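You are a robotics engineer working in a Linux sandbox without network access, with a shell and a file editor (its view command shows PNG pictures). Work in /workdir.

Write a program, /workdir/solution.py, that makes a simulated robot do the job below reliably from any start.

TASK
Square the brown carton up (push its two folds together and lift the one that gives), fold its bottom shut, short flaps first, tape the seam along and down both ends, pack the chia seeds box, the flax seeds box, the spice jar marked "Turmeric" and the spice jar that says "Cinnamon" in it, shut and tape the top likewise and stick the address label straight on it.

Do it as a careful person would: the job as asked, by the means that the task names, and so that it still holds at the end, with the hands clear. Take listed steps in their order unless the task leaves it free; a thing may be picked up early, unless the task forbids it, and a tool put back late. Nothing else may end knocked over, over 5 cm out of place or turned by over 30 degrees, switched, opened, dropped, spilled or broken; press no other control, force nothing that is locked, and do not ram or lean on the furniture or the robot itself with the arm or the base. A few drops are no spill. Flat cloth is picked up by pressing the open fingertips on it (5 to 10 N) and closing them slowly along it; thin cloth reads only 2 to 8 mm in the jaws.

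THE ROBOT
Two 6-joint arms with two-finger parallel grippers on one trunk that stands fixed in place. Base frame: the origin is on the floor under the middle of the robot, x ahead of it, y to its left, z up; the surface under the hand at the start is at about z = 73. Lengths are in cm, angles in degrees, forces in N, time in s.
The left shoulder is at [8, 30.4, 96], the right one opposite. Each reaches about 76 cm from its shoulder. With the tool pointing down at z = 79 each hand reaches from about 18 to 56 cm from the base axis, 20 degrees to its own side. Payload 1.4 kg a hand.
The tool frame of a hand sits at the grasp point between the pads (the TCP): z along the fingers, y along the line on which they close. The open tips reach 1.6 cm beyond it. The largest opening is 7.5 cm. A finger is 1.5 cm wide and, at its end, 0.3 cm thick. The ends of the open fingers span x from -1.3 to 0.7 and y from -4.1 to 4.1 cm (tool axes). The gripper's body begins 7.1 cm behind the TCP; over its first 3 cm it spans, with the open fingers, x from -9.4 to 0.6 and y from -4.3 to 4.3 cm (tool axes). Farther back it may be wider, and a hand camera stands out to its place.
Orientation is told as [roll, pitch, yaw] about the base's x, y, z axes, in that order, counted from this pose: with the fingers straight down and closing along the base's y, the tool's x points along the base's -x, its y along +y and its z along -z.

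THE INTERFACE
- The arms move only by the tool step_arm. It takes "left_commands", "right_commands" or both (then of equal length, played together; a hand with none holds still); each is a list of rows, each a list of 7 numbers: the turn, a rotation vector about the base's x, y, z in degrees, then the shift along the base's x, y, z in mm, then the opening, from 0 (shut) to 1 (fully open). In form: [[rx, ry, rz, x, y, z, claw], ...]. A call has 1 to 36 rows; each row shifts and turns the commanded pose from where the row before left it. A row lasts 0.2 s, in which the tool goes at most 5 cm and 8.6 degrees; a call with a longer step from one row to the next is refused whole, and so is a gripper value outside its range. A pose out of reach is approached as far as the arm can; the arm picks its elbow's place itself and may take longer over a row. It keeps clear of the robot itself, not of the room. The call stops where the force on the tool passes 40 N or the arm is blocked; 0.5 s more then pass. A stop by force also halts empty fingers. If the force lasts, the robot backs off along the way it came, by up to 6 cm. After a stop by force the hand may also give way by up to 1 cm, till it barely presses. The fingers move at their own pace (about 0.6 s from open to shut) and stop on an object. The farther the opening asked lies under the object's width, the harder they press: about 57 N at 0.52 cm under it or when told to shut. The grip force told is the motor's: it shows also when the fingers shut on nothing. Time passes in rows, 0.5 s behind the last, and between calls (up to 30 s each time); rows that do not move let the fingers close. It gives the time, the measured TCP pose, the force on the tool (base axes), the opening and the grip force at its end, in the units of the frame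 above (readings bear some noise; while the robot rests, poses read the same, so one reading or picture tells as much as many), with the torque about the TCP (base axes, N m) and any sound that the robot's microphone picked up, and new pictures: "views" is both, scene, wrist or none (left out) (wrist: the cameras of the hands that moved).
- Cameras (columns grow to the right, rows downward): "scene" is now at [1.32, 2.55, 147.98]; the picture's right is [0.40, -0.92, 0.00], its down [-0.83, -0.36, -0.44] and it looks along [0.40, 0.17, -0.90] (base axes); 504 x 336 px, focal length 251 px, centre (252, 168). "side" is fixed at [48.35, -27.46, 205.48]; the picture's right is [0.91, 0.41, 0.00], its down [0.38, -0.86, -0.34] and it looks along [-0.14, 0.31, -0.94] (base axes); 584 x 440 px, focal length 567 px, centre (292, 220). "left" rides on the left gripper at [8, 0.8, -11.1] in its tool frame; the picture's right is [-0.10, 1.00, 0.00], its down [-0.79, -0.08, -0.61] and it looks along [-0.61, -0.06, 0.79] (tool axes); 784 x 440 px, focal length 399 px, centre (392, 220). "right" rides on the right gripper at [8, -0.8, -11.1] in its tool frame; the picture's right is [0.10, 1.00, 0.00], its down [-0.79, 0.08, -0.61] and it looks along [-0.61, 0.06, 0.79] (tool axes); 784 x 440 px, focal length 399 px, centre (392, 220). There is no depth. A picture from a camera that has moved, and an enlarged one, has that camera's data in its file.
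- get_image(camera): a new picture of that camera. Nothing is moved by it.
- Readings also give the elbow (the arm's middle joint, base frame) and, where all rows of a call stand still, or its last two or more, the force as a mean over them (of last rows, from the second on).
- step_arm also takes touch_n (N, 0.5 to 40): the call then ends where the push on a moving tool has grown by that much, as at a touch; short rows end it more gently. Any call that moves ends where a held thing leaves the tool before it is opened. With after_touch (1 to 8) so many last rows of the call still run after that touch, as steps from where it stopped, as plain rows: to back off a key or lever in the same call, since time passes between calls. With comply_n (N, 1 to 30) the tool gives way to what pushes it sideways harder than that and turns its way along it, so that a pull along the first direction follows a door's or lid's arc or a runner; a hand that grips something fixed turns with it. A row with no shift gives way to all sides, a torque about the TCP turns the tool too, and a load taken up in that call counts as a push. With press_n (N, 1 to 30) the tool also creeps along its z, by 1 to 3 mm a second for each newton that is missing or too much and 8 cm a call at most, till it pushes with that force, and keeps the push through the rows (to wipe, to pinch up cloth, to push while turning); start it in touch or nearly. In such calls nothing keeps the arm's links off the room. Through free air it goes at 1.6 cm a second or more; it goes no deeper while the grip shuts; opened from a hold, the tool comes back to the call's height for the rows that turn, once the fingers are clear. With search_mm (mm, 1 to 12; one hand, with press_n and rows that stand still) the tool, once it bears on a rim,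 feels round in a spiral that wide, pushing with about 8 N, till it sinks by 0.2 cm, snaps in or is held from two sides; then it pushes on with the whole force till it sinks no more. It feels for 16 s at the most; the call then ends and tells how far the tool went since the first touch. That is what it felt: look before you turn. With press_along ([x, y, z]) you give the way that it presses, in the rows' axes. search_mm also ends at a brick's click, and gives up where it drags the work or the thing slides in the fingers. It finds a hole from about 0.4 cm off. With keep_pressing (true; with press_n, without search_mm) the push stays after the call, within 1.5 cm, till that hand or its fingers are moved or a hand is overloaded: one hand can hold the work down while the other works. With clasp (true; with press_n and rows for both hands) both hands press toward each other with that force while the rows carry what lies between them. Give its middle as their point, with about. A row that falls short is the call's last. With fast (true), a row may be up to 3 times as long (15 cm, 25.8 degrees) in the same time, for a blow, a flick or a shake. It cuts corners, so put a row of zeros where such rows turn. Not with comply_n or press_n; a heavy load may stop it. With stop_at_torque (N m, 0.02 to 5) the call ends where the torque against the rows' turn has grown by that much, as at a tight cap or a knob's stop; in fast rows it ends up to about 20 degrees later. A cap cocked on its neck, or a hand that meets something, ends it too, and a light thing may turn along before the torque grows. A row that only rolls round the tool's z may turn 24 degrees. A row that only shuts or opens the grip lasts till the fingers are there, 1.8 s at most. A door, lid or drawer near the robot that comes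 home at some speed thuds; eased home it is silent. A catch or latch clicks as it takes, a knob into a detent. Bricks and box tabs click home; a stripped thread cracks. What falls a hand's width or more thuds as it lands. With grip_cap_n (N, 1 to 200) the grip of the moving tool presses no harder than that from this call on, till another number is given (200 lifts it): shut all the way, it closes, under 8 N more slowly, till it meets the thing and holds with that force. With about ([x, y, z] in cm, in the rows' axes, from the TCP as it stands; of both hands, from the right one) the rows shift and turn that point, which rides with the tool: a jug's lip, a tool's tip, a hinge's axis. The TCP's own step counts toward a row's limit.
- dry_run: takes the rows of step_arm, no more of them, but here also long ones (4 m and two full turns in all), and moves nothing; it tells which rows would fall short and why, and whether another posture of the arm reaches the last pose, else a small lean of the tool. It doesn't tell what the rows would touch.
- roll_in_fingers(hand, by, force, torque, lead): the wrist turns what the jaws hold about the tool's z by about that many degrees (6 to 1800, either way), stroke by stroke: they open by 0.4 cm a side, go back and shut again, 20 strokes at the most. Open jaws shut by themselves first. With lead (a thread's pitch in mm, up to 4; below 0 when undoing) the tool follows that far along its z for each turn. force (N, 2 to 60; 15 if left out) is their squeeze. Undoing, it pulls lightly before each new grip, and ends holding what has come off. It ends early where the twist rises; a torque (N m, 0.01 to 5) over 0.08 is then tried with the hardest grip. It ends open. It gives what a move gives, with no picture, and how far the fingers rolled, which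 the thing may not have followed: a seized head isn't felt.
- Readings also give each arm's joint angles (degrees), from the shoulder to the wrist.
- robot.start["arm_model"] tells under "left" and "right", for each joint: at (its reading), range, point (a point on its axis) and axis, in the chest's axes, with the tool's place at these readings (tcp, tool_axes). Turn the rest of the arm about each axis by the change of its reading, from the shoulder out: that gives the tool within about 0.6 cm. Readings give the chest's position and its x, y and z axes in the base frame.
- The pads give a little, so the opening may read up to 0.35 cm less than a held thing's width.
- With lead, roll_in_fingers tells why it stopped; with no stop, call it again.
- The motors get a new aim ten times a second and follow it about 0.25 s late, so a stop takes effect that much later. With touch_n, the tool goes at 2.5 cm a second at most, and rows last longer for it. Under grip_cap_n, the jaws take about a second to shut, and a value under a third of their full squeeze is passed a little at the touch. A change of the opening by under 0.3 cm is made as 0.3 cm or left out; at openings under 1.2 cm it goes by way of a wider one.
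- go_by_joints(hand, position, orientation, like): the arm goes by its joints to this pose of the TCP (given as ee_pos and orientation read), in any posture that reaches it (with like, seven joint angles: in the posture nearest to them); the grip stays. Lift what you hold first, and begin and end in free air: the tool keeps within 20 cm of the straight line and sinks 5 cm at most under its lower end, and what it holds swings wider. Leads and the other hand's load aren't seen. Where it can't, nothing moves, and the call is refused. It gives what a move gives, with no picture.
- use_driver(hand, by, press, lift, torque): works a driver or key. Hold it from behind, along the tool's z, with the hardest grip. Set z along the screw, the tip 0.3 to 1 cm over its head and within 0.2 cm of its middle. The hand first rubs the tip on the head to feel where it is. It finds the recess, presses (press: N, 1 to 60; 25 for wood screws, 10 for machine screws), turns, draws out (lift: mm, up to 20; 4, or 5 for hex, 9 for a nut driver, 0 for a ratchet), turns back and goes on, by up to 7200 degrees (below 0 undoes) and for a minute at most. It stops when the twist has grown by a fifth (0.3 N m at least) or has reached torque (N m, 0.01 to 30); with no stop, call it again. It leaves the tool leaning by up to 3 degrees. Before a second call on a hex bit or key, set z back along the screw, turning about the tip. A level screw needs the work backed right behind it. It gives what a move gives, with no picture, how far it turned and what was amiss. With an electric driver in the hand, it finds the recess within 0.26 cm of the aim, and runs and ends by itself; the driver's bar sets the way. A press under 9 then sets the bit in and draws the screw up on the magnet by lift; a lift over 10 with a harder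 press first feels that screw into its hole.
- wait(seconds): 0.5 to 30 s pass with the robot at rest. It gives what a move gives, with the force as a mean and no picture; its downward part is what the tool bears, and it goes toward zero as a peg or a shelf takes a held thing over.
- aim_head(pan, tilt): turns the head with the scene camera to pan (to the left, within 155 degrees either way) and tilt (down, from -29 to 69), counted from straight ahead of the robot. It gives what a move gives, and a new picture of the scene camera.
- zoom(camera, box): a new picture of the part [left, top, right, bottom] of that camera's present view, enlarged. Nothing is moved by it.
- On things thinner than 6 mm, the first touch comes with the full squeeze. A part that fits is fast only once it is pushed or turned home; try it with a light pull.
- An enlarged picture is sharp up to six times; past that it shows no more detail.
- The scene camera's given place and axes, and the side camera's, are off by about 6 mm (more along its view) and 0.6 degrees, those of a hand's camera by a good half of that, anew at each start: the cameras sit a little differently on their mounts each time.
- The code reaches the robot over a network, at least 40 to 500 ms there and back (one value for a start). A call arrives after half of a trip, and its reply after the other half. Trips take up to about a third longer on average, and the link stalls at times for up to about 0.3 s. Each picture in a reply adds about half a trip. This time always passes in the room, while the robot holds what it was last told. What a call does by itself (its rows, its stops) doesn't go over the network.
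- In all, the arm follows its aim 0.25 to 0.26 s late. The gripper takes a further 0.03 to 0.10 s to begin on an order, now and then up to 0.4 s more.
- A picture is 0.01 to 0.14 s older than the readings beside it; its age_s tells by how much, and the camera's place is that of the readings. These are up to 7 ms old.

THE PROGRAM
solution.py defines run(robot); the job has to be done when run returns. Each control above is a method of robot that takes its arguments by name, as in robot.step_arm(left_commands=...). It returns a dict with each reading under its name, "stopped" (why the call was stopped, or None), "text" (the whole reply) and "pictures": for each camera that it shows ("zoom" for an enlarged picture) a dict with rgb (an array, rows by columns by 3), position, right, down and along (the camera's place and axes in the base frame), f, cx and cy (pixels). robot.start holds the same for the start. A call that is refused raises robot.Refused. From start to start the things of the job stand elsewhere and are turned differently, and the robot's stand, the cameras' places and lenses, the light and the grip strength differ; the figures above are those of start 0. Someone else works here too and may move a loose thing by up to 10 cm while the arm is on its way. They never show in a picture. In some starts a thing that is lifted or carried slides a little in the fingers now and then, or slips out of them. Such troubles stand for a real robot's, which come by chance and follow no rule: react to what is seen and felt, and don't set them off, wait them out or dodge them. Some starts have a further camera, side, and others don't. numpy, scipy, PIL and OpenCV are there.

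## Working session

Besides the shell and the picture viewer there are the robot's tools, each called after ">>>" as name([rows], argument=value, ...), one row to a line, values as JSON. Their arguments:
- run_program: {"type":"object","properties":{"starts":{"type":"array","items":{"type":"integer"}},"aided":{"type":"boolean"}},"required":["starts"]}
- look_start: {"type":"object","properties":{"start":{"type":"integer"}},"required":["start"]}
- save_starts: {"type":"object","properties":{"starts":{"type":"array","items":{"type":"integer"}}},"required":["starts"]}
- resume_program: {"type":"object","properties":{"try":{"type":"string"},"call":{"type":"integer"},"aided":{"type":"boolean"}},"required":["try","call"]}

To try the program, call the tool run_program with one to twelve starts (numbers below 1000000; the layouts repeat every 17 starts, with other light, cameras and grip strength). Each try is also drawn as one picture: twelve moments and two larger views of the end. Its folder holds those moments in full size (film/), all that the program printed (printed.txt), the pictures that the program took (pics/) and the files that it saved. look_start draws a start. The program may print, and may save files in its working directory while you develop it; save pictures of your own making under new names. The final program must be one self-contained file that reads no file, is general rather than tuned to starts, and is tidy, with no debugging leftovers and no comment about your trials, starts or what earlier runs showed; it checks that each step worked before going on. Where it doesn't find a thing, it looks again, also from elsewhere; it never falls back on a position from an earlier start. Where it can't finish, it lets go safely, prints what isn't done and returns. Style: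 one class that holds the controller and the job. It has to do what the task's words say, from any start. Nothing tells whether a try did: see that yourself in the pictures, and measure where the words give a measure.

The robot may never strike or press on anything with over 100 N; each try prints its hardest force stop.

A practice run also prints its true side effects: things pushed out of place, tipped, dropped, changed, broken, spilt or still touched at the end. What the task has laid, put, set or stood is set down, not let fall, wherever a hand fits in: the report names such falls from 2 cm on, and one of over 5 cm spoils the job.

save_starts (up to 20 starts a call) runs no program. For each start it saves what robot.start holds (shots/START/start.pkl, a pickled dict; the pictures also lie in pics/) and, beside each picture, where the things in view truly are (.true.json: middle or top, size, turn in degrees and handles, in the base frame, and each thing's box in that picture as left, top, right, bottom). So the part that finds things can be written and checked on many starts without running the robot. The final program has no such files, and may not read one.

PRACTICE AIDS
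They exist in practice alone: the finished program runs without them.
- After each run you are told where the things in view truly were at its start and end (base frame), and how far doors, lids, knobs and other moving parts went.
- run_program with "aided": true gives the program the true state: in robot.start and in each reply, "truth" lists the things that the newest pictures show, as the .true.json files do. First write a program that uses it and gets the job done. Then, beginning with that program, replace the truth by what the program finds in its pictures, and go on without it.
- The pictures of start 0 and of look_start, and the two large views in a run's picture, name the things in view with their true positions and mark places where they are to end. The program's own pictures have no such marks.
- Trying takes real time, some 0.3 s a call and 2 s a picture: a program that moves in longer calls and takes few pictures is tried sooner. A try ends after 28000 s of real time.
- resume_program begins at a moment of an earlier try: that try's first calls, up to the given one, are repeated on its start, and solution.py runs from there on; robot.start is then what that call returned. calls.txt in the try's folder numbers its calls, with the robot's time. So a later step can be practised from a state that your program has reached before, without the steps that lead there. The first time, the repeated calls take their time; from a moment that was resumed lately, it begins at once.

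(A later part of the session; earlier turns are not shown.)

```bash
cd /workdir && cat src/c_control.py src/d_capture.py
```

```text
class CartonPacker:
    """Controls the two arms and does the job."""

    def __init__(self, robot):
        self.robot = robot
        self.reading = robot.start
        self.random = np.random.default_rng(0)
        self.heard = ''
        self.whim = 0  # how far choices may stray from the best, so that a second try differs from the first
        # What the calibration finds: the joints' offsets and give under load, and how bases and cameras sit.
        self.errors = {hand: np.zeros(10) for hand in SIDE}
        self.base_error = {hand: np.eye(4) for hand in SIDE}
        self.mount_error = {hand: np.eye(4) for hand in SIDE}
        self.head_error = np.eye(4)
        self.head = None
        # What each arm was last told: as the controller knows it, and as pose and wrench in the room.
        self.told = {hand: self.read_pose(hand) for hand in SIDE}
        self.aim = {hand: (self.hand_pose(hand), np.zeros(6)) for hand in SIDE}
        self.opening = {hand: self.reading[hand + '_gripper_width'] for hand in SIDE}
        self.load = {hand: None for hand in SIDE}
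        # Obstacles by name, each a list of boxes.
        self.solids = {
            'table': [box(np.eye(4), (10, -120, 50), (150, 120, TABLE))],
            'robot': [box(np.eye(4), (-30, -43, 80), (17.3, 43, 89.5)), box(np.eye(4), (-14, -5, 88), (0, 5, 145)),
                      box(np.eye(4), (-14, -11, 139), (7, 11, 160))],
            'room': [box(np.eye(4), (-30, 68, 50), (150, 120, 200)), box(np.eye(4), (80, -120, 50), (150, 120, 200))],
            'unknown': [box(np.eye(4), (10, -120, 50), (150, 120, 83)), box(np.eye(4), (62, -12, 50), (99, 60, 105))]}
        self.carton = None
        self.things = {}
        self.wood = None
        self.table_edge = None
        self.gun_home = None
        self.label_plan = None
        self.packed = {}

    # ------------------------------------------------------------ readings and kinematics

    def call(self, name, **arguments):
        reply = getattr(self.robot, name)(**arguments)
        if 'left_ee_pos' in reply:
            self.reading = reply
        self.heard += ''.join(line for line in reply['text'].splitlines() if line.startswith('heard'))
        return reply

    def read_pose(self, hand):
        rotation = Rotation.from_euler('xyz', self.reading[hand + '_orientation'], degrees=True).as_matrix()
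        return pose(rotation @ DOWN, self.reading[hand + '_ee_pos'])

    @staticmethod
    def joint_error(hand, angles, errors):
        return errors[:6] + np.r_[0, errors[6:10], 0] * own_weight(hand, angles)

    def hand_angles(self, hand):
        angles = inverse(hand, self.read_pose(hand))[0]
        return angles + self.joint_error(hand, angles, self.errors[hand])

    def pose_at(self, hand, angles):
        return self.base_error[hand] @ forward(hand, angles)[0]

    def hand_pose(self, hand):
        """Where the hand truly is."""
        return self.pose_at(hand, self.hand_angles(hand))

    def fingertip(self, hand):
        return apply(self.hand_pose(hand), TIP * Z)

    def width(self, hand):
        return self.reading[hand + '_gripper_width']

    def solve(self, hand, frames):
        """True joint angles for poses, and their margin to the limits and to full stretch in degrees."""
        angles, slack = inverse(hand, np.linalg.inv(self.base_error[hand]) @ frames)
        read = angles - self.errors[hand][:6]
        margin = np.minimum(read - LOWER - (0, 0, 0, 0, 6, 0), UPPER - (0, 0, 0, 0, 6, 0) - read).min(-1)
        return angles, np.minimum(margin, 8 * slack)

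    def aimed_angles(self, hand):
        return self.solve(hand, self.aim[hand][0])[0]

    # ------------------------------------------------------------ keeping clear

    def balls(self, hand, angles=None, opening=None):
        angles = self.aimed_angles(hand) if angles is None else angles
        opening = self.opening[hand] if opening is None else opening
        load = self.load[hand]['balls'] if self.load[hand] else np.zeros((0, 4))
        centres, radii = arm_balls(hand, angles, opening, load)
        return apply(self.base_error[hand], centres), radii

    def obstacles(self, without=()):
        solids = dict(self.solids)
        if self.carton and 'carton' not in without:
            solids.update({name: [panel] for name, panel in carton_panels(self.carton).items()})
            solids['packed'] = [goods_solid(name in JARS, self.carton['frame'] @ place) for name, place in self.packed.items()]
        return [solid for name, group in solids.items() if name not in without for solid in group]

    def clearance(self, hand, angles, obstacles, opening=None, tips=0, other=None):
        """The room around an arm in each posture; so many balls from each fingertip up do not count.

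        other holds the other arm's balls, as it stands if left out; () leaves that arm out.
        """
        centres, radii = self.balls(hand, angles, opening)
        centres, radii = centres[..., 2 * tips:, :], radii[2 * tips:]
        room = np.full(centres.shape[:-2], 9.)
        flat = centres.reshape(-1, 3)
        low, high = flat.min(0) - 9, flat.max(0) + 9
        for solid in obstacles:
            extent = corners(solid).reshape(-1, 3)
            if (extent.max(0) > low).all() and (extent.min(0) < high).all():
                room = np.minimum(room, (box_distance(centres[..., :-2, :], solid) - radii[:-2]).min(-1))
        other = self.along(OTHER[hand], self.aim[OTHER[hand]][0]) if other is None else other
        own = (centres[..., -4:, :], radii[-4:] - .5)
        pairs = [(centres[..., :-13, :], radii[:-13], *own)] + ([(centres, widened(radii), *other)] if other else [])
        for mine, my_radii, theirs, their_radii in pairs:
            square = ((mine**2).sum(-1)[..., :, None] + (theirs**2).sum(-1)[..., None, :]
                      - 2 * mine @ np.swapaxes(theirs, -1, -2))
            gaps = np.sqrt(np.maximum(square, 0)) - my_radii[:, None] - their_radii
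            room = np.minimum(room, gaps.min((-1, -2)) - .5)
        return room

    def rate(self, hand, candidates, obstacles, **options):
        """How comfortably the arm passes each row of poses: below 0 it cannot, 1 is ample."""
        angles, margin = self.solve(hand, candidates)
        jump = abs(np.diff(angles, axis=1)).max((1, 2), initial=0)
        rating = np.minimum(np.minimum((margin.min(1) - 1) / 8, (100 - jump) / 20), 1.)
        hopeful = np.flatnonzero(rating > -.5)
        for part in np.array_split(hopeful, len(hopeful) * candidates.shape[1] // 1500 + 1):
            if len(part):
                room = self.clearance(hand, angles[part], obstacles, **options).min(1)
                rating[part] = np.minimum(rating[part], room / 1.2)
        return rating

    def best(self, what, rating, cost=0):
        """The index of the best of the rated ways to do something."""
        if rating.max() <= -.15:
            raise Trouble('found no way to ' + what)
        merit = rating - cost + self.whim * self.random.uniform(size=len(rating))
        return int(np.argmax(np.where(rating > min(.2, rating.max() - .05), merit, -np.inf)))

    def best_plan(self, what, plans):
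        return plans[self.best(what, *np.array([(plan['rating'], plan['cost']) for plan in plans]).T)]

    def choose(self, what, hand, candidates, obstacles, cost=0, **options):
        return candidates[self.best(what, self.rate(hand, candidates, obstacles, **options), cost)]

    def along(self, hand, frames, opening=None):
        """An arm's balls at each of some poses."""
        centres, radii = self.balls(hand, self.solve(hand, frames)[0], opening)
        return centres, widened(radii)

    def plan(self, hand, start, goal, obstacles):
        """Joint angles at the corners of a free way (two trees of postures grown towards each other)."""
        weights = np.array([.7, .7, .6, .4, .35, .25])
        ends = np.array([start, goal])
        end_room = self.clearance(hand, ends, obstacles) - .25

        def free(a, b):
            steps = int(np.linalg.norm((b - a) * weights) / 1.2) + 2
            way = a + (b - a) * np.linspace(0, 1, steps)[:, None]
            from_ends = np.linalg.norm((way[:, None] - ends) * weights, axis=-1)
            needed = np.minimum((end_room + .12 * np.maximum(from_ends - 2, 0)).min(1), 2.5)
            return (self.clearance(hand, way, obstacles) >= needed).all()

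        way = [start, goal] if free(start, goal) else None
        trees = [[[start]], [[goal]]]
        low, high = LOWER + self.errors[hand][:6] + 8, UPPER + self.errors[hand][:6] - 8
        for attempt in range(1500):
            if way:
                break
            grown, met = trees[attempt % 2], trees[1 - attempt % 2]
            spread = self.random.uniform(8, 50)
            wish = start + (goal - start) * self.random.uniform() + self.random.normal(0, spread, 6) + (0, -10, 0, 0, 0, 0)
            wish = np.clip(wish, low + (0, 0, 15, 0, 8, 0), high - (0, 0, 0, 0, 8, 0))
            branch = min(grown, key=lambda b: np.linalg.norm((b[-1] - wish) * weights))
            wish = branch[-1] + (wish - branch[-1]) * min(1, 35 / np.linalg.norm((wish - branch[-1]) * weights))
            if free(branch[-1], wish):
                grown.append(branch + [wish])
                for twig in sorted(met, key=lambda b: np.linalg.norm((b[-1] - wish) * weights))[:2]:
                    if free(wish, twig[-1]):
                        way = (grown[-1] + twig[::-1])[::-1 if attempt % 2 else 1]
                        break
        if not way:
            raise Trouble(f'found no free way for the {hand} arm')
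        for _ in range(12 if len(way) > 2 else 0):
            a, b = np.sort(self.random.uniform(-.5, len(way) - .5, 2)).clip(0, len(way) - 1)
            first, last = (way[int(t)] + (way[math.ceil(t)] - way[int(t)]) * (t % 1) for t in (a, b))
            if math.ceil(b) - int(a) > 1 and free(first, last):
                way = way[:math.ceil(a)] + [first, last] + way[int(b) + 1:]
        return way

    # ------------------------------------------------------------ moving

    def follow(self, ways, step=2., hold=1, openings=None, **options):
        """Leads hands through waypoints, each a pose or (pose, wrench that the hand exerts about its TCP).

        The joints are soft, so a wrench is made by aiming each joint as far beyond its place as it will give.
        """
        traces = {hand: [self.aim[hand]] for hand in ways}
        for waypoints in zip(*ways.values()):
            legs, count = {}, 1
            for hand, waypoint in zip(ways, waypoints):
                first, pushed = traces[hand][-1]
                last, push = waypoint if isinstance(waypoint, tuple) else (waypoint, np.zeros(6))
                turned, moved = between(first, last), last[:3, 3] - first[:3, 3]
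                legs[hand] = first, pushed, turned, moved, push - pushed
                effort = np.linalg.norm((push - pushed) * (1, 1, 1, .05, .05, .05))
                count = max(count, math.ceil(np.linalg.norm(moved) / step + effort / 2.5 - 1e-6),
                            math.ceil(np.linalg.norm(turned) / min(7, 3 + 2 * step) + effort / 5 - 1e-6))
            for hand, (first, pushed, turned, moved, more) in legs.items():
                traces[hand] += [(pose(spin(turned * t) @ first[:3, :3], first[:3, 3] + moved * t), pushed + more * t)
                                 for t in np.arange(1, count + 1) / count]
        self.opening.update(openings or {})
        targets = {hand: self.commands(hand, trace[1:] + trace[-1:] * hold) for hand, trace in traces.items()}
        reply = self.send(targets, options)
        self.aim.update({hand: trace[-1] for hand, trace in traces.items()})
        return reply

    def commands(self, hand, trace):
        """The poses to tell the controller so that the hand takes the poses and exerts the wrenches."""
        frames, wrenches = np.array([t[0] for t in trace]), np.array([t[1] for t in trace])
        angles, margin = self.solve(hand, frames)
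        if margin.min() < -10:
            raise Trouble(f'the {hand} arm cannot reach that far')
        if self.load[hand]:
            lift = self.load[hand]['weight'] * Z
            wrenches[:, :3] += lift
            wrenches[:, 3:] += np.cross(frames[:, :3, :3] @ self.load[hand]['centre'], lift)
        angles = angles + joint_torques(hand, angles, wrenches) / STIFFNESS \
            - self.joint_error(hand, angles, self.errors[hand])
        return forward(hand, np.clip(angles, LOWER + (.5, .5, 16, .5, 2, .5), UPPER - (.5, .5, .5, .5, 2, .5)))[0]

    def send(self, targets, options):
        """Turns the poses into rows and plays them."""
        moves = {}
        for hand, frames in targets.items():
            before = np.concatenate([self.told[hand][None], frames[:-1]])
            moves[hand] = np.hstack([between(before, frames), 10 * (frames - before)[:, :3, 3]])
        splits = np.max([np.maximum(np.linalg.norm(move[:, :3], axis=1) / 8.4, np.linalg.norm(move[:, 3:], axis=1) / 49)
                         for move in moves.values()], 0).astype(int) + 1
        rows = {hand: [[*row, min(1., self.opening[hand] / FULL_OPENING)]
                       for row in np.repeat(move / splits[:, None], splits, 0).round(5).tolist()]
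                for hand, move in moves.items()}
        total = int(splits.sum())
        for part in np.array_split(np.arange(total), math.ceil(total / 36)):
            reply = self.call('step_arm', **{hand + '_commands': rows[hand][part[0]:part[-1] + 1] for hand in rows},
                              **options)
            if reply['stopped'] or 'out of reach' in reply['text']:
                for hand in rows:
                    self.stay(hand)
                raise Trouble('an arm was stopped: ' + str(reply['stopped'] or 'out of reach'))
        self.told.update({hand: frames[-1] for hand, frames in targets.items()})
        return reply

    def stay(self, hand):
        """Tells a stopped arm to stay where it is, so that its aim is known again."""
        self.told[hand], self.aim[hand] = self.read_pose(hand), (self.hand_pose(hand), np.zeros(6))
        with contextlib.suppress(self.robot.Refused):
            self.call('go_by_joints', hand=hand, position=self.reading[hand + '_ee_pos'],
                      orientation=self.reading[hand + '_orientation'], like=self.reading[hand + '_joint angles'])

    def move(self, hand, *waypoints, opening=None, **options):
        return self.follow({hand: waypoints}, openings=None if opening is None else {hand: opening}, **options)

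    def grip(self, hand, opening, hold=3, **options):
        return self.move(hand, self.aim[hand], opening=opening, hold=hold, **options)

    def steer(self, hand, frames, step=1.):
        """Leads a hand through poses, the first in free air, and makes up at each for its lag. Returns that correction."""
        correction = np.eye(4)
        for frame, limit in zip(frames, itertools.chain([3], itertools.repeat(1.4))):
            self.move(hand, frame @ correction, step=step, hold=2)
            lag = np.linalg.inv(self.hand_pose(hand)) @ frame
            self.note('steer', frame[:3, :3] @ lag[:3, 3], between(self.hand_pose(hand), frame))
            if np.linalg.norm(apply(lag, TIP * Z) - TIP * Z) > limit:
                raise Trouble(f'something is in the way of the {hand} hand')
            correction = correction @ lag
        return correction

    def travel(self, hand, goal, opening=None, without=(), **options):
        """Takes a hand to a pose round all that is in its way."""
        if opening is not None and abs(opening - self.opening[hand]) > .05:
            self.grip(hand, opening, hold=1)
        angles = self.solve(hand, goal)[0]
        way = self.plan(hand, self.aimed_angles(hand), angles, self.obstacles(without))
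        frames = []
        for a, b in zip(way, way[1:]):
            fine = self.pose_at(hand, a + (b - a) * np.linspace(0, 1, 12)[:, None])
            count = max(np.linalg.norm(np.diff(fine[:, :3, 3], axis=0), axis=1).sum() / 3.4,
                        np.linalg.norm(between(fine[:-1], fine[1:]), axis=1).sum() / 6, abs(b - a).max() / 7)
            if count > .01:
                speeds = np.r_[.5, np.ones(math.ceil(count) - 1), .5]
                frames += list(self.pose_at(hand, a + (b - a) * (np.cumsum(speeds) / speeds.sum())[:, None]))
        return self.move(hand, *frames, goal, step=4.5, **options)

    def park(self, *hands):
        for hand in hands or SIDE:
            goal = standing(20, 55 * SIDE[hand], 60 * SIDE[hand], 100) @ pose(DOWN)
            if not np.allclose(goal, self.aim[hand][0], atol=.01):
                self.travel(hand, goal, hold=0)

    def photo(self, points, scale=3):
        """An enlarged picture of the head camera that shows the points, put together from tiles of equal exposure."""
        size = np.array(self.head['rgb'].shape[1::-1])
        tile, overlap = size // scale, 3
        pixels = project(self.head, points)
        low, high = np.clip(pixels.min(0), 0, size), np.clip(pixels.max(0), 0, size)
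        counts = np.maximum(np.ceil((high - low - overlap) / (tile - overlap)), 1).astype(int)
        extent = np.minimum(counts * (tile - overlap) + overlap, size)
        origin = np.clip((low + high - extent) / 2, 0, size - extent).astype(int)
        image = np.full((*(extent[::-1] * scale), 3), np.nan, np.float32)
        for index in itertools.product(*map(range, counts)):
            corner = np.minimum(index * (tile - overlap), extent - tile)
            part = self.call('zoom', camera='scene', box=np.r_[origin + corner, origin + corner + tile].tolist())
            part = cv2.resize(part['pictures']['zoom']['rgb'], tuple(tile * scale)).astype(np.float32)
            (left, top), (right, bottom) = corner * scale, (corner + tile) * scale
            window = image[top:bottom, left:right]
            shared = (window.max(-1) < 245) & (part.max(-1) < 245)
            window[:] = part * window[shared].sum(0) / part[shared].sum(0) if shared.sum() > 50 else part
        image *= min(1.6, 235 / np.percentile(image, 99.5))
        picture = dict(self.head, rgb=image.clip(0, 255).astype(np.uint8), f=self.head['f'] * scale,
                       cx=(self.head['cx'] - origin[0]) * scale, cy=(self.head['cy'] - origin[1]) * scale)
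        return seen_from(picture, camera_pose(picture) @ self.head_error)

    def overview(self):
        return self.photo(corners(box(np.eye(4), (17, -78, TABLE), (72, 58, TABLE + 4))))

    def hand_picture(self, hand):
        """A picture from a hand's camera that knows where it was truly taken and what hides things in it."""
        picture = self.call('get_image', camera=hand)['pictures'][hand]
        frame = self.hand_pose(hand)
        centres, radii = hand_balls(self.width(hand))
        eye = frame @ self.mount_error[hand] @ np.linalg.inv(self.read_pose(hand)) @ camera_pose(picture)
        return dict(seen_from(picture, eye), balls=(apply(frame, centres[:30]), radii[:30] + .25))

    def tour(self, hand, target, count):
        """Takes a hand through many different postures in which its camera sees the table around a point, pausing in each."""
        n = 6000
        along = unit(self.random.uniform((-.1, -1.2, -1), (1.3, 1.2, -1), (n, 3)))
        tips = target + self.random.uniform((-20, -16, 14), (8, 16, 27), (n, 3))
        frames = tool(along, self.random.normal(size=(n, 3)) * (1, 1, 0), tips)
        eye, gaze = apply(frames, (8, 0, -11)), frames[:, :3, :3] @ unit((-.45, 0, .9))
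        spot = eye + gaze * ((TABLE - eye[:, 2]) / np.minimum(gaze[:, 2], -.1))[:, None]
        frames = frames[(gaze[:, 2] < -.68) & (np.linalg.norm(spot - target, axis=1) < 10) & (eye[:, 2] > 94)]
        angles, margin = self.solve(hand, frames)
        angles = angles[(margin > 8) & (angles[:, 1] > -35) & (angles[:, 2] < 145)]
        angles = angles[self.clearance(hand, angles, self.obstacles()) > 3.5]
        if not len(angles):
            raise Trouble(f'found no place from which the {hand} hand can look')
        chosen = [0]
        while len(chosen) < count:
            apart = np.linalg.norm((angles[:, None] - angles[chosen]) * (1, 1, 1, 1, 1, .5), axis=-1)
            chosen.append(int(apart.min(1).argmax()))
        while chosen:
            nearest = min(chosen, key=lambda k: abs(angles[k] - self.aimed_angles(hand)).max())
            chosen.remove(nearest)
            self.travel(hand, self.pose_at(hand, angles[nearest]), FULL_OPENING, hold=2)
            yield
        self.park(hand)

    def hand_views(self, hand, target):
        return [dict(self.call('get_image', camera=hand)['pictures'][hand], hand=hand, read=self.read_pose(hand))
                for _ in self.tour(hand, target, 8)]

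    def search(self, find, picture, target):
        """Finds a thing in the head's picture or, failing that, in pictures that a hand takes around a point."""
        try:
            return find(picture)
        except Trouble as error:
            trouble, wood = error, self.wood
        hand = 'left' if target[1] > -18 else 'right'
        for _ in () if self.load[hand] else self.tour(hand, target, 6):
            with contextlib.suppress(Trouble):
                picture = self.hand_picture(hand)
                self.take_tone_of_wood(picture)
                find(picture)
                trouble = None
                break
        self.wood = wood
        self.park(hand)
        if trouble:
            raise trouble
```

```bash
cd /workdir && cat src/e_calibrate.py src/f_survey.py
```

```text
    def touch_table(self, hand):
        """The joint angles read while the shut fingertips rest on the table, at two bare spots."""
        spots = np.column_stack(grid(np.arange(max(self.table_edge + 3, 28), 58, 1.), np.arange(-40, 5, 1.), [TABLE]))
        room = np.min([box_distance(spots, solid) for solid in self.obstacles(['table', 'robot', 'room'])], 0)
        spots, touches = spots[room > 1.5], []
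        for wish in (30, -18 + 8 * SIDE[hand]), (50, -18 + 8 * SIDE[hand]):
            near = spots[np.linalg.norm(spots[:, :2] - wish, axis=1).argsort()[:120:4]]
            index, roll, lean = grid(np.arange(len(near)), np.arange(0, 360, 45), [0, 20, 35])
            out = unit(near[index] * (1, 1, 0) - (6, 30 * SIDE[hand], 0))
            grips = tool(out * sin(lean)[:, None] - np.outer(cos(lean), Z), out, near[index]) @ turn(Z, roll)
            above, down = self.choose('touch the table', hand, shift([4 * Z, 0 * Z]) @ grips[:, None], self.obstacles(['table']),
                                      index / 30 + lean / 30, opening=0, tips=4)
            self.travel(hand, above, 0, hold=0)
            self.move(hand, shift(Z) @ down, pushing(shift(-.4 * Z) @ down, -2 * Z), step=.6, hold=2)
            self.note('touch', self.fingertip(hand))
            touches.append((hand, inverse(hand, self.read_pose(hand))[0]))
            self.move(hand, above, hold=0)
        self.park(hand)
        return touches

    def calibrate(self, reference, views, touches=()):
        """Finds the errors of the head camera and of both arms from the table's pattern in all their pictures."""
        per_arm = [1, 1.5, 1.5, 3, 2, 5, .08, .12, .4, .3, 1.2, .6, .5, .6, 1, 0, .45, .45, .45, .35, .35, .35]
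        spread = np.array([.7, .7, 1.2, .6, .6, .6] + 2 * per_arm)
        angles = {hand: inverse(hand, np.array([view['read'] for view in views if view['hand'] == hand]))[0]
                  for hand in SIDE}
        mounts = np.array([np.linalg.inv(view['read']) @ camera_pose(view) for view in views])

        def slip(values, about):
            return shift(values[:3] + about) @ pose(spin(values[3:6])) @ shift(-np.array(about))

        def unpack(values):
            values = values * spread
            return slip(values, (0, 0, 0)), {
                hand: (part[:10], slip(part[10:], (6, 30 * SIDE[hand], 92)), slip(part[16:], (8, 0, -11)))
                for hand, part in zip(SIDE, values[6:].reshape(2, -1))}

        def cameras(values):
            head_error, arms = unpack(values)
            hands = [base @ forward(hand, angles[hand] + self.joint_error(hand, angles[hand], errors))[0] @ mount
                     for hand, (errors, base, mount) in arms.items()]
            return seen_from(reference, camera_pose(reference) @ head_error), np.concatenate(hands) @ mounts

        def lowest_point(values, hand, read):
            errors, base, _ = unpack(values)[1][hand]
            frame = base @ forward(hand, read + self.joint_error(hand, read, errors))[0]
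            return corners(box(frame, (-.7, -.3, 0), (.6, .3, TIP)))[:, 2].min() - TABLE

        def misfit(values, tolerance):
            head, eyes = cameras(values)
            way = (eyes[which, :3, :3] @ directions[..., None])[..., 0]
            spots = eyes[which, :3, 3] + way * ((heights - eyes[which, 2, 3]) / way[:, 2])[:, None]
            apart = (firmness @ (spots - on_level(head, targets, heights))[:, :2, None])[..., 0] / pitch
            return np.r_[(apart / (1 + (apart**2).sum(1, keepdims=True) / tolerance**2)**.38).ravel(), values * 1.5,
                         [60 * lowest_point(values, *touch) for touch in touches]]

        values = np.zeros(len(spread))
        for pitch, half, reach in ((.35, 17, 20), (.25, 16, 9), (.14, 18, 6), (.11, 20, 4)):
            head, eyes = cameras(values)
            points = table_grid((12, -62), (82, 26), pitch, TABLE)
            for panel in carton_panels(self.carton).values():
                over = box_distance(points * (1, 1, 0) + panel[0][2, 3] * Z, panel) < .4
                points[over, 2] = np.maximum(points[over, 2], panel[0][2, 3] + BOARD / 2)
            image = top_view(head, points)
            if pitch < .2:
                raised = abs(self.paleness(image) - .1) > .55
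                image[cv2.dilate(raised.astype(np.uint8), np.ones((7, 7))) > 0] = np.nan
            pattern, found = grain(image), []
            for k, view in enumerate(views):
                centres, radii = hand_balls(FULL_OPENING)
                picture = dict(seen_from(view, eyes[k]),
                               balls=(apply(eyes[k] @ np.linalg.inv(mounts[k]), centres), radii * 1.2 + .6))
                image = top_view(picture, points)
                image[np.linalg.norm(points - picture['position'], axis=-1) > 50] = np.nan
                found += [(k, (points[i, j] - eyes[k, :3, 3]) @ eyes[k, :3, :3], points[i, j, 2],
                           project(head, points[i, j] + np.r_[offset * pitch, 0]), firm)
                          for i, j, offset, firm in match_patches(grain(image), pattern, half, reach)]
            if len(found) < 60:
                raise Trouble('the hand cameras show too little of the table')
            which, directions, heights, targets, firmness = map(np.array, zip(*found))
            for tolerance in (8, 2) if reach > 15 else (1,):
                values = least_squares(misfit, values, args=(tolerance,), ftol=1e-4, max_nfev=25).x
        left_over = np.linalg.norm(misfit(values, 99)[:2 * len(which)].reshape(-1, 2), axis=1) * pitch
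        if any(np.median(left_over[(which < len(angles['left'])) == left]) > .15 for left in (True, False)):
            raise Trouble('the pictures of head and hands do not agree')
        self.note('cal', np.median(left_over), values[:6] * spread[:6], np.array([lowest_point(values, *touch) for touch in touches]))
        self.head_error, arms = unpack(values)
        for hand in SIDE:
            self.errors[hand], self.base_error[hand], self.mount_error[hand] = arms[hand]
            self.aim[hand] = self.hand_pose(hand), np.zeros(6)

    def paleness(self, image):
        """0 for the table's wood, about .35 for the carton and 1 for the trays."""
        return (image[..., 1] - self.wood[1]) / .57

    # ------------------------------------------------------------ finding things

    def take_tone_of_wood(self, picture):
        image = top_view(picture, table_grid((24, -70), (72, 45), .5, TABLE))
        self.wood = np.nanmedian(image[abs(image[..., 1] - np.nanpercentile(image[..., 1], 30)) < .06], 0)

    def find_furniture(self, picture):
        """The trays, the table's near edge and the card that stands behind the goods."""
        points = table_grid((16, -80), (80, 60), .5, TABLE + .3)
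        image = top_view(picture, points)
        paleness = self.paleness(image)
        bare = (abs(paleness[:, abs(points[0, :, 1] + 18) < 12] - .1) < .4).mean(1) > .6
        self.table_edge = points[np.flatnonzero(~bare[:50]).max(initial=0) + 1, 0, 0]
        on_table = np.isfinite(paleness) & (points[..., 0] > self.table_edge)
        places = best_places(np.where(on_table, (abs(paleness - .1) > .45) - .5, -.3), points, TRAY_SIZE, 6, 1.5)
        fits = [fit_model([picture], tray_model, place, (1.5, 1.5, 4)) for place in places if 25 < place[0] < 64]
        self.solids['trays'] = []
        for side in (1, -1):
            values, quality = max((fit for fit in fits if side * (fit[0][1] + 18) > 0), key=lambda f: f[1], default=(0, 0))
            if quality < .25:
                raise Trouble('did not find the trays')
            self.solids['trays'] += tray_model(values)[1]
        off_trays = np.min([box_distance(points, tray) for tray in self.solids['trays']], 0) > 1
        bright = (paleness > .7) & (image[..., 0] > self.wood[0] - .1) & off_trays & (abs(points[..., 1] - 12) < 18)
        bright = cv2.morphologyEx((bright & (points[..., 0] > 50)).astype(np.uint8), cv2.MORPH_OPEN, np.ones((3, 3)))
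        foot = points[bright.argmax(0), np.arange(bright.shape[1])][bright.any(0)]
        self.solids['card'] = []
        if len(foot) > 20:
            half = len(foot) // 2
            steps = foot[half:2 * half] - foot[:half]
            slope = np.median(steps[:, 0] / steps[:, 1])
            frame = standing(np.median(foot[:, 0] - slope * foot[:, 1]), 0, -math.degrees(math.atan(slope)))
            self.solids['card'] = [box(frame, (-.5, foot[0, 1] - 3, 0), (25, 50, 30))]

    def find_flat_carton(self, picture):
        self.take_tone_of_wood(picture)
        points = table_grid((18, -60), (76, 20), .4, TABLE + .8)
        paleness = self.paleness(top_view(picture, points))
        evidence = np.where(paleness > .65, -.1, paleness.clip(-.2, .4))
        guesses = [(x - WIDTH / 2 * cos(yaw - half_turn), y - WIDTH / 2 * sin(yaw - half_turn), yaw - half_turn)
                   for x, y, yaw in best_places(evidence, points, (LENGTH + WIDTH, HEIGHT + 2 * FLAP), 2)
                   for half_turn in (0, 180)]
        values, quality = fit_best([picture], lambda v: outline(carton_panels(lying_carton(*v, 2)).values()), guesses,
                                   (1, 1, 4), keep=2)
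        if quality < .2:
            raise Trouble('did not find the carton')
        self.carton = lying_carton(*values, 2)

    def find_gun(self, picture):
        points = table_grid((18, -80), (76, -20), .4, GUN_LEVEL)
        orange = (self.paleness(top_view(picture, points)) < -.6).astype(np.float32)
        (x, y, _), = best_places(orange, points, (11, 11), 1, yaws=[0])
        guesses = [(*(x, y) - apply(turn(Z, yaw), ROLL)[:2], yaw) for yaw in range(-60, 61, 12)]
        values, quality = fit_best([picture], lying_gun_model, guesses, (1.5, 1.5, 5))
        if quality < .35:
            raise Trouble('did not find the tape gun')
        self.things['tape gun'] = values
        self.solids['tape gun'] = gun_solids(standing(*values, GUN_LEVEL))

    def floor_at(self, x, y):
        """The level on which things stand at these places."""
        points = np.stack(np.broadcast_arrays(x, y, TRAY_FLOOR), -1)
        return np.where(box_distance(points.reshape(-1, 3), self.solids['trays'][0]) < 0, TRAY_FLOOR, TABLE).reshape(np.shape(x))

    def place_of(self, name):
        """A frame in the middle of a thing's foot."""
        x, y, yaw = self.things[name]
        return standing(x, y, yaw, self.floor_at(x, y))

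    def model_of(self, name, near):
        floor = self.floor_at(*near[:2])
        return lambda values: THINGS[name][2](values, floor)

    def note_thing(self, name, values):
        self.things[name] = values
        self.solids[name] = (self.model_of(name, values)(values)[1] if name == 'label'
                             else [goods_solid(name in JARS, self.place_of(name))])

    def find_thing(self, name, picture):
        """Looks for one of the goods, or for the label, on and around their tray."""
        level, tone, model, yaws = THINGS[name]
        tray = self.solids['trays'][0]
        middle = tray[0][:2, 3]
        points = table_grid(middle - 28, middle + 28, .5, level)
        off_tray = box_distance(points * (1, 1, 0) + TABLE * Z, tray)
        image = cv2.GaussianBlur(top_view(picture, points), (0, 0), 1.4)
        image -= np.median(image[(off_tray < .1) & (abs(self.paleness(image) - 1) < .3)], 0)
        points, image = points[off_tray < 6], image[off_tray < 6]
        washed_out = np.outer([1, .8, .6], tone)[:, None]
        likeness = -.5 * np.nan_to_num(np.linalg.norm((image - washed_out) * (.4, 1, 2), axis=-1).min(0), nan=1)
        others = [solid for other in (*THINGS, 'card') if other != name for solid in self.solids.get(other, [])]
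        for solid in others:
            likeness[box_distance(points - Z, solid) < 1] = -1
        points, likeness = points[likeness > -.3], likeness[likeness > -.3]
        if not len(points):
            raise Trouble('did not find the ' + name)
        scores = np.array([scan(picture, model, np.r_[middle, yaw], points - (*middle, level)) for yaw in yaws]) + likeness
        found = []
        for _ in range(4):
            k, i = np.unravel_index(scores.argmax(), scores.shape)
            scores[abs(wrap(np.subtract(yaws, yaws[k]), len(yaws) * 15))[:, None] + 20 * np.linalg.norm(points - points[i], axis=1) < 45] = -9
            values, quality = fit_model([dict(picture, solids=others)], self.model_of(name, points[i]),
                                        (*points[i, :2], yaws[k]), (.6, .6, 8), (.3, .15, .08))
            found.append((quality + likeness[i], values))
        quality, values = max(found, key=lambda fit: fit[0])
        if quality < .1:
            raise Trouble('did not find the ' + name)
        self.note_thing(name, values)

    def survey(self):
        """Looks the table over, calibrates cameras and arms, and finds everything."""
        self.head = self.call('aim_head', pan=-5, tilt=63)['pictures']['scene']
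        self.park()
        reference = self.overview()
        self.search(self.find_flat_carton, reference, WORK_SPOT)
        views = self.hand_views('left', WORK_SPOT) + self.hand_views('right', WORK_SPOT)
        self.calibrate(reference, views)
        self.find_all(seen_from(reference, camera_pose(reference) @ self.head_error))
        self.solids['unknown'] = []
        self.calibrate(reference, views, self.touch_table('left') + self.touch_table('right'))
        self.find_all(self.overview())

    def find_all(self, picture):
        self.search(self.find_flat_carton, picture, WORK_SPOT)
        self.find_furniture(picture)
        self.search(self.find_gun, picture, self.solids['trays'][1][0][:3, 3])
        self.find_things(THINGS, picture)

    def find_things(self, names, picture):
        for name in names:
            self.search(lambda view: self.find_thing(name, view), picture, self.solids['trays'][0][0][:3, 3])

    def look(self, points, scale=3):
        """A picture of the points from the head that knows what hides them."""
        balls = [self.balls(hand, self.hand_angles(hand), self.width(hand)) for hand in SIDE]
        return dict(self.photo(points, scale), balls=tuple(np.concatenate(part) for part in zip(*balls)))

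    def clear_view(self, points):
        """Takes the arms out of the head's sight of the points."""
        for hand in SIDE:
            centres, radii = self.balls(hand)
            if hidden(self.head['position'], points, [], (centres, radii + 1.5)).any():
                self.park(hand)

    def for_carton(self, picture):
        """The picture with what else stands in it, and a likeness for each pixel: 1 for card or tape, -1 for the table."""
        others = [solid for name in (*THINGS, 'tape gun') for solid in self.solids[name]]
        image = cv2.GaussianBlur(tones(picture['rgb']), (0, 0), 1)
        likeness = np.interp(self.paleness(image), (-.8, -.55, -.4, .08, .2, .62, .8), (1, 0, -1, -1, 1, 1, -.1))
        likeness *= np.interp(image[..., 0] - np.median(image[..., 0]), (-1, -.5), (0, 1))
        likeness = cv2.morphologyEx(likeness.astype(np.float32), cv2.MORPH_OPEN, np.ones((4, 4)))
        off_table = box(np.eye(4), (10, -90, TABLE - .1), (self.table_edge + .5, 60, TABLE))
        return dict(picture, solids=others, likeness=likeness * uncovered(picture) * ~silhouette(picture, [off_table, *others]))

    @staticmethod
    def fit_carton(picture, carton, reach=2., turned=4., skew=3., flaps=0.):
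        """Corrects a state's pose, skew and upper flaps, which may be off by so much. Returns how well it fits, and it."""
        def changed(values):
            return dict(moved(carton, (*values[:2], 0), values[2]), skew=carton['skew'] + values[3],
                        upper=carton['upper'] + values[4:])

        def model(values):
            return outline(carton_solids(changed(values)))

        steps = np.arange(-2 * reach, 2 * reach + .1, .6)
        offsets = np.column_stack(grid(steps, steps, [0]))
        guesses = []
        for yaw in np.linspace(-2, 2, 2 * int(turned / 2) + 1) * turned:
            scores = scan(picture, model, np.r_[0, 0, yaw, np.zeros(5)], offsets)
            guess = np.r_[offsets[scores.argmax(), :2], yaw, np.zeros(5)]
            guesses.append((scores.max() + overlap(picture, model(guess)[1]) / 2, guess))
        guesses = [guess for _, guess in sorted(guesses, key=lambda guess: -guess[0])[:3]] + [np.zeros(8)]
        spread = np.r_[.8, .8, 3, skew, np.broadcast_to(flaps, 4)] + .01
        values, quality = fit_best([picture], model, guesses, spread, keep=2)
        return quality + overlap(picture, model(values)[1]), changed(values)

    def find_carton(self, *states):
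        """Searches the table for the carton, which is in one of some states or in a variant of them."""
        self.park()
        picture = self.for_carton(self.look(corners(box(np.eye(4), (18, -46, TABLE), (72, 16, TABLE + 20)))))
        coarse, guesses = shrunk(picture, 3), []
        for state in itertools.chain(*map(variants, states)):
            state = moved(state, (WORK_SPOT - state['frame'][:3, 3]) * (1, 1, 0))
            state = moved(state, slide_over(coarse, carton_solids(state)))
            turns = [moved(state, yaw=yaw) for yaw in range(-90, 90, 10)]
            turns = [moved(turned, slide_over(coarse, carton_solids(turned))) for turned in turns]
            guesses += sorted(((overlap(coarse, carton_solids(turned)), turned) for turned in turns), key=lambda g: -g[0])[:2]
        fits = [self.fit_carton(picture, guess, .6, 2.5, 7 * (guess['lower'].min() < 80), 12 * (not lying(guess)))
                for _, guess in sorted(guesses, key=lambda guess: -guess[0])[:8]]
        quality, carton = max(fits, key=lambda fit: fit[0])
        self.note('SEARCH', quality, carton)
        if quality < .9:
            raise Trouble('lost sight of the carton')
        self.carton = carton

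    def check_carton(self, *others, **spreads):
        """Measures the carton. If it is not as expected it is searched for, also in other states."""
        points = np.concatenate([corners(solid) for solid in carton_solids(self.carton)])
        self.clear_view(points)
        picture = self.for_carton(self.look(points + (points - points.mean(0)) * .25))
        quality, carton = self.fit_carton(picture, self.carton, **spreads)
        self.note('m', quality, carton)
        if quality > 1.07:
            self.carton = carton
        else:
            self.find_carton(self.carton, *others)

    def confirm(self, name, solids, model):
        """Makes sure, with the hands already near, that a thing has not been moved since it was measured."""
        picture = self.look(np.concatenate([corners(solid) for solid in solids]))
        picture['balls'] = picture['balls'][0], picture['balls'][1] + .3
        picture['solids'] = [solid for other in (*THINGS, 'tape gun') if other != name for solid in self.solids[other]]
        _, quality = fit_model([picture], lambda v: model(shift((*v, 0))), (0, 0), (.3, .3), (.18, .08))
        seen = edge_points(picture, model, np.eye(4), .08)[2]
        self.note('confirm', name, quality * (seen + 10) / (seen + 1e-9), int(seen))
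        if seen > 60 and quality < .12 * seen / (seen + 10):
            raise Trouble(f'the {name} is no longer where it was')

    def confirm_carton(self):
        def model(change):
            return outline(carton_panels(dict(self.carton, frame=change @ self.carton['frame'])).values())

        self.confirm('carton', model(np.eye(4))[1], model)
```

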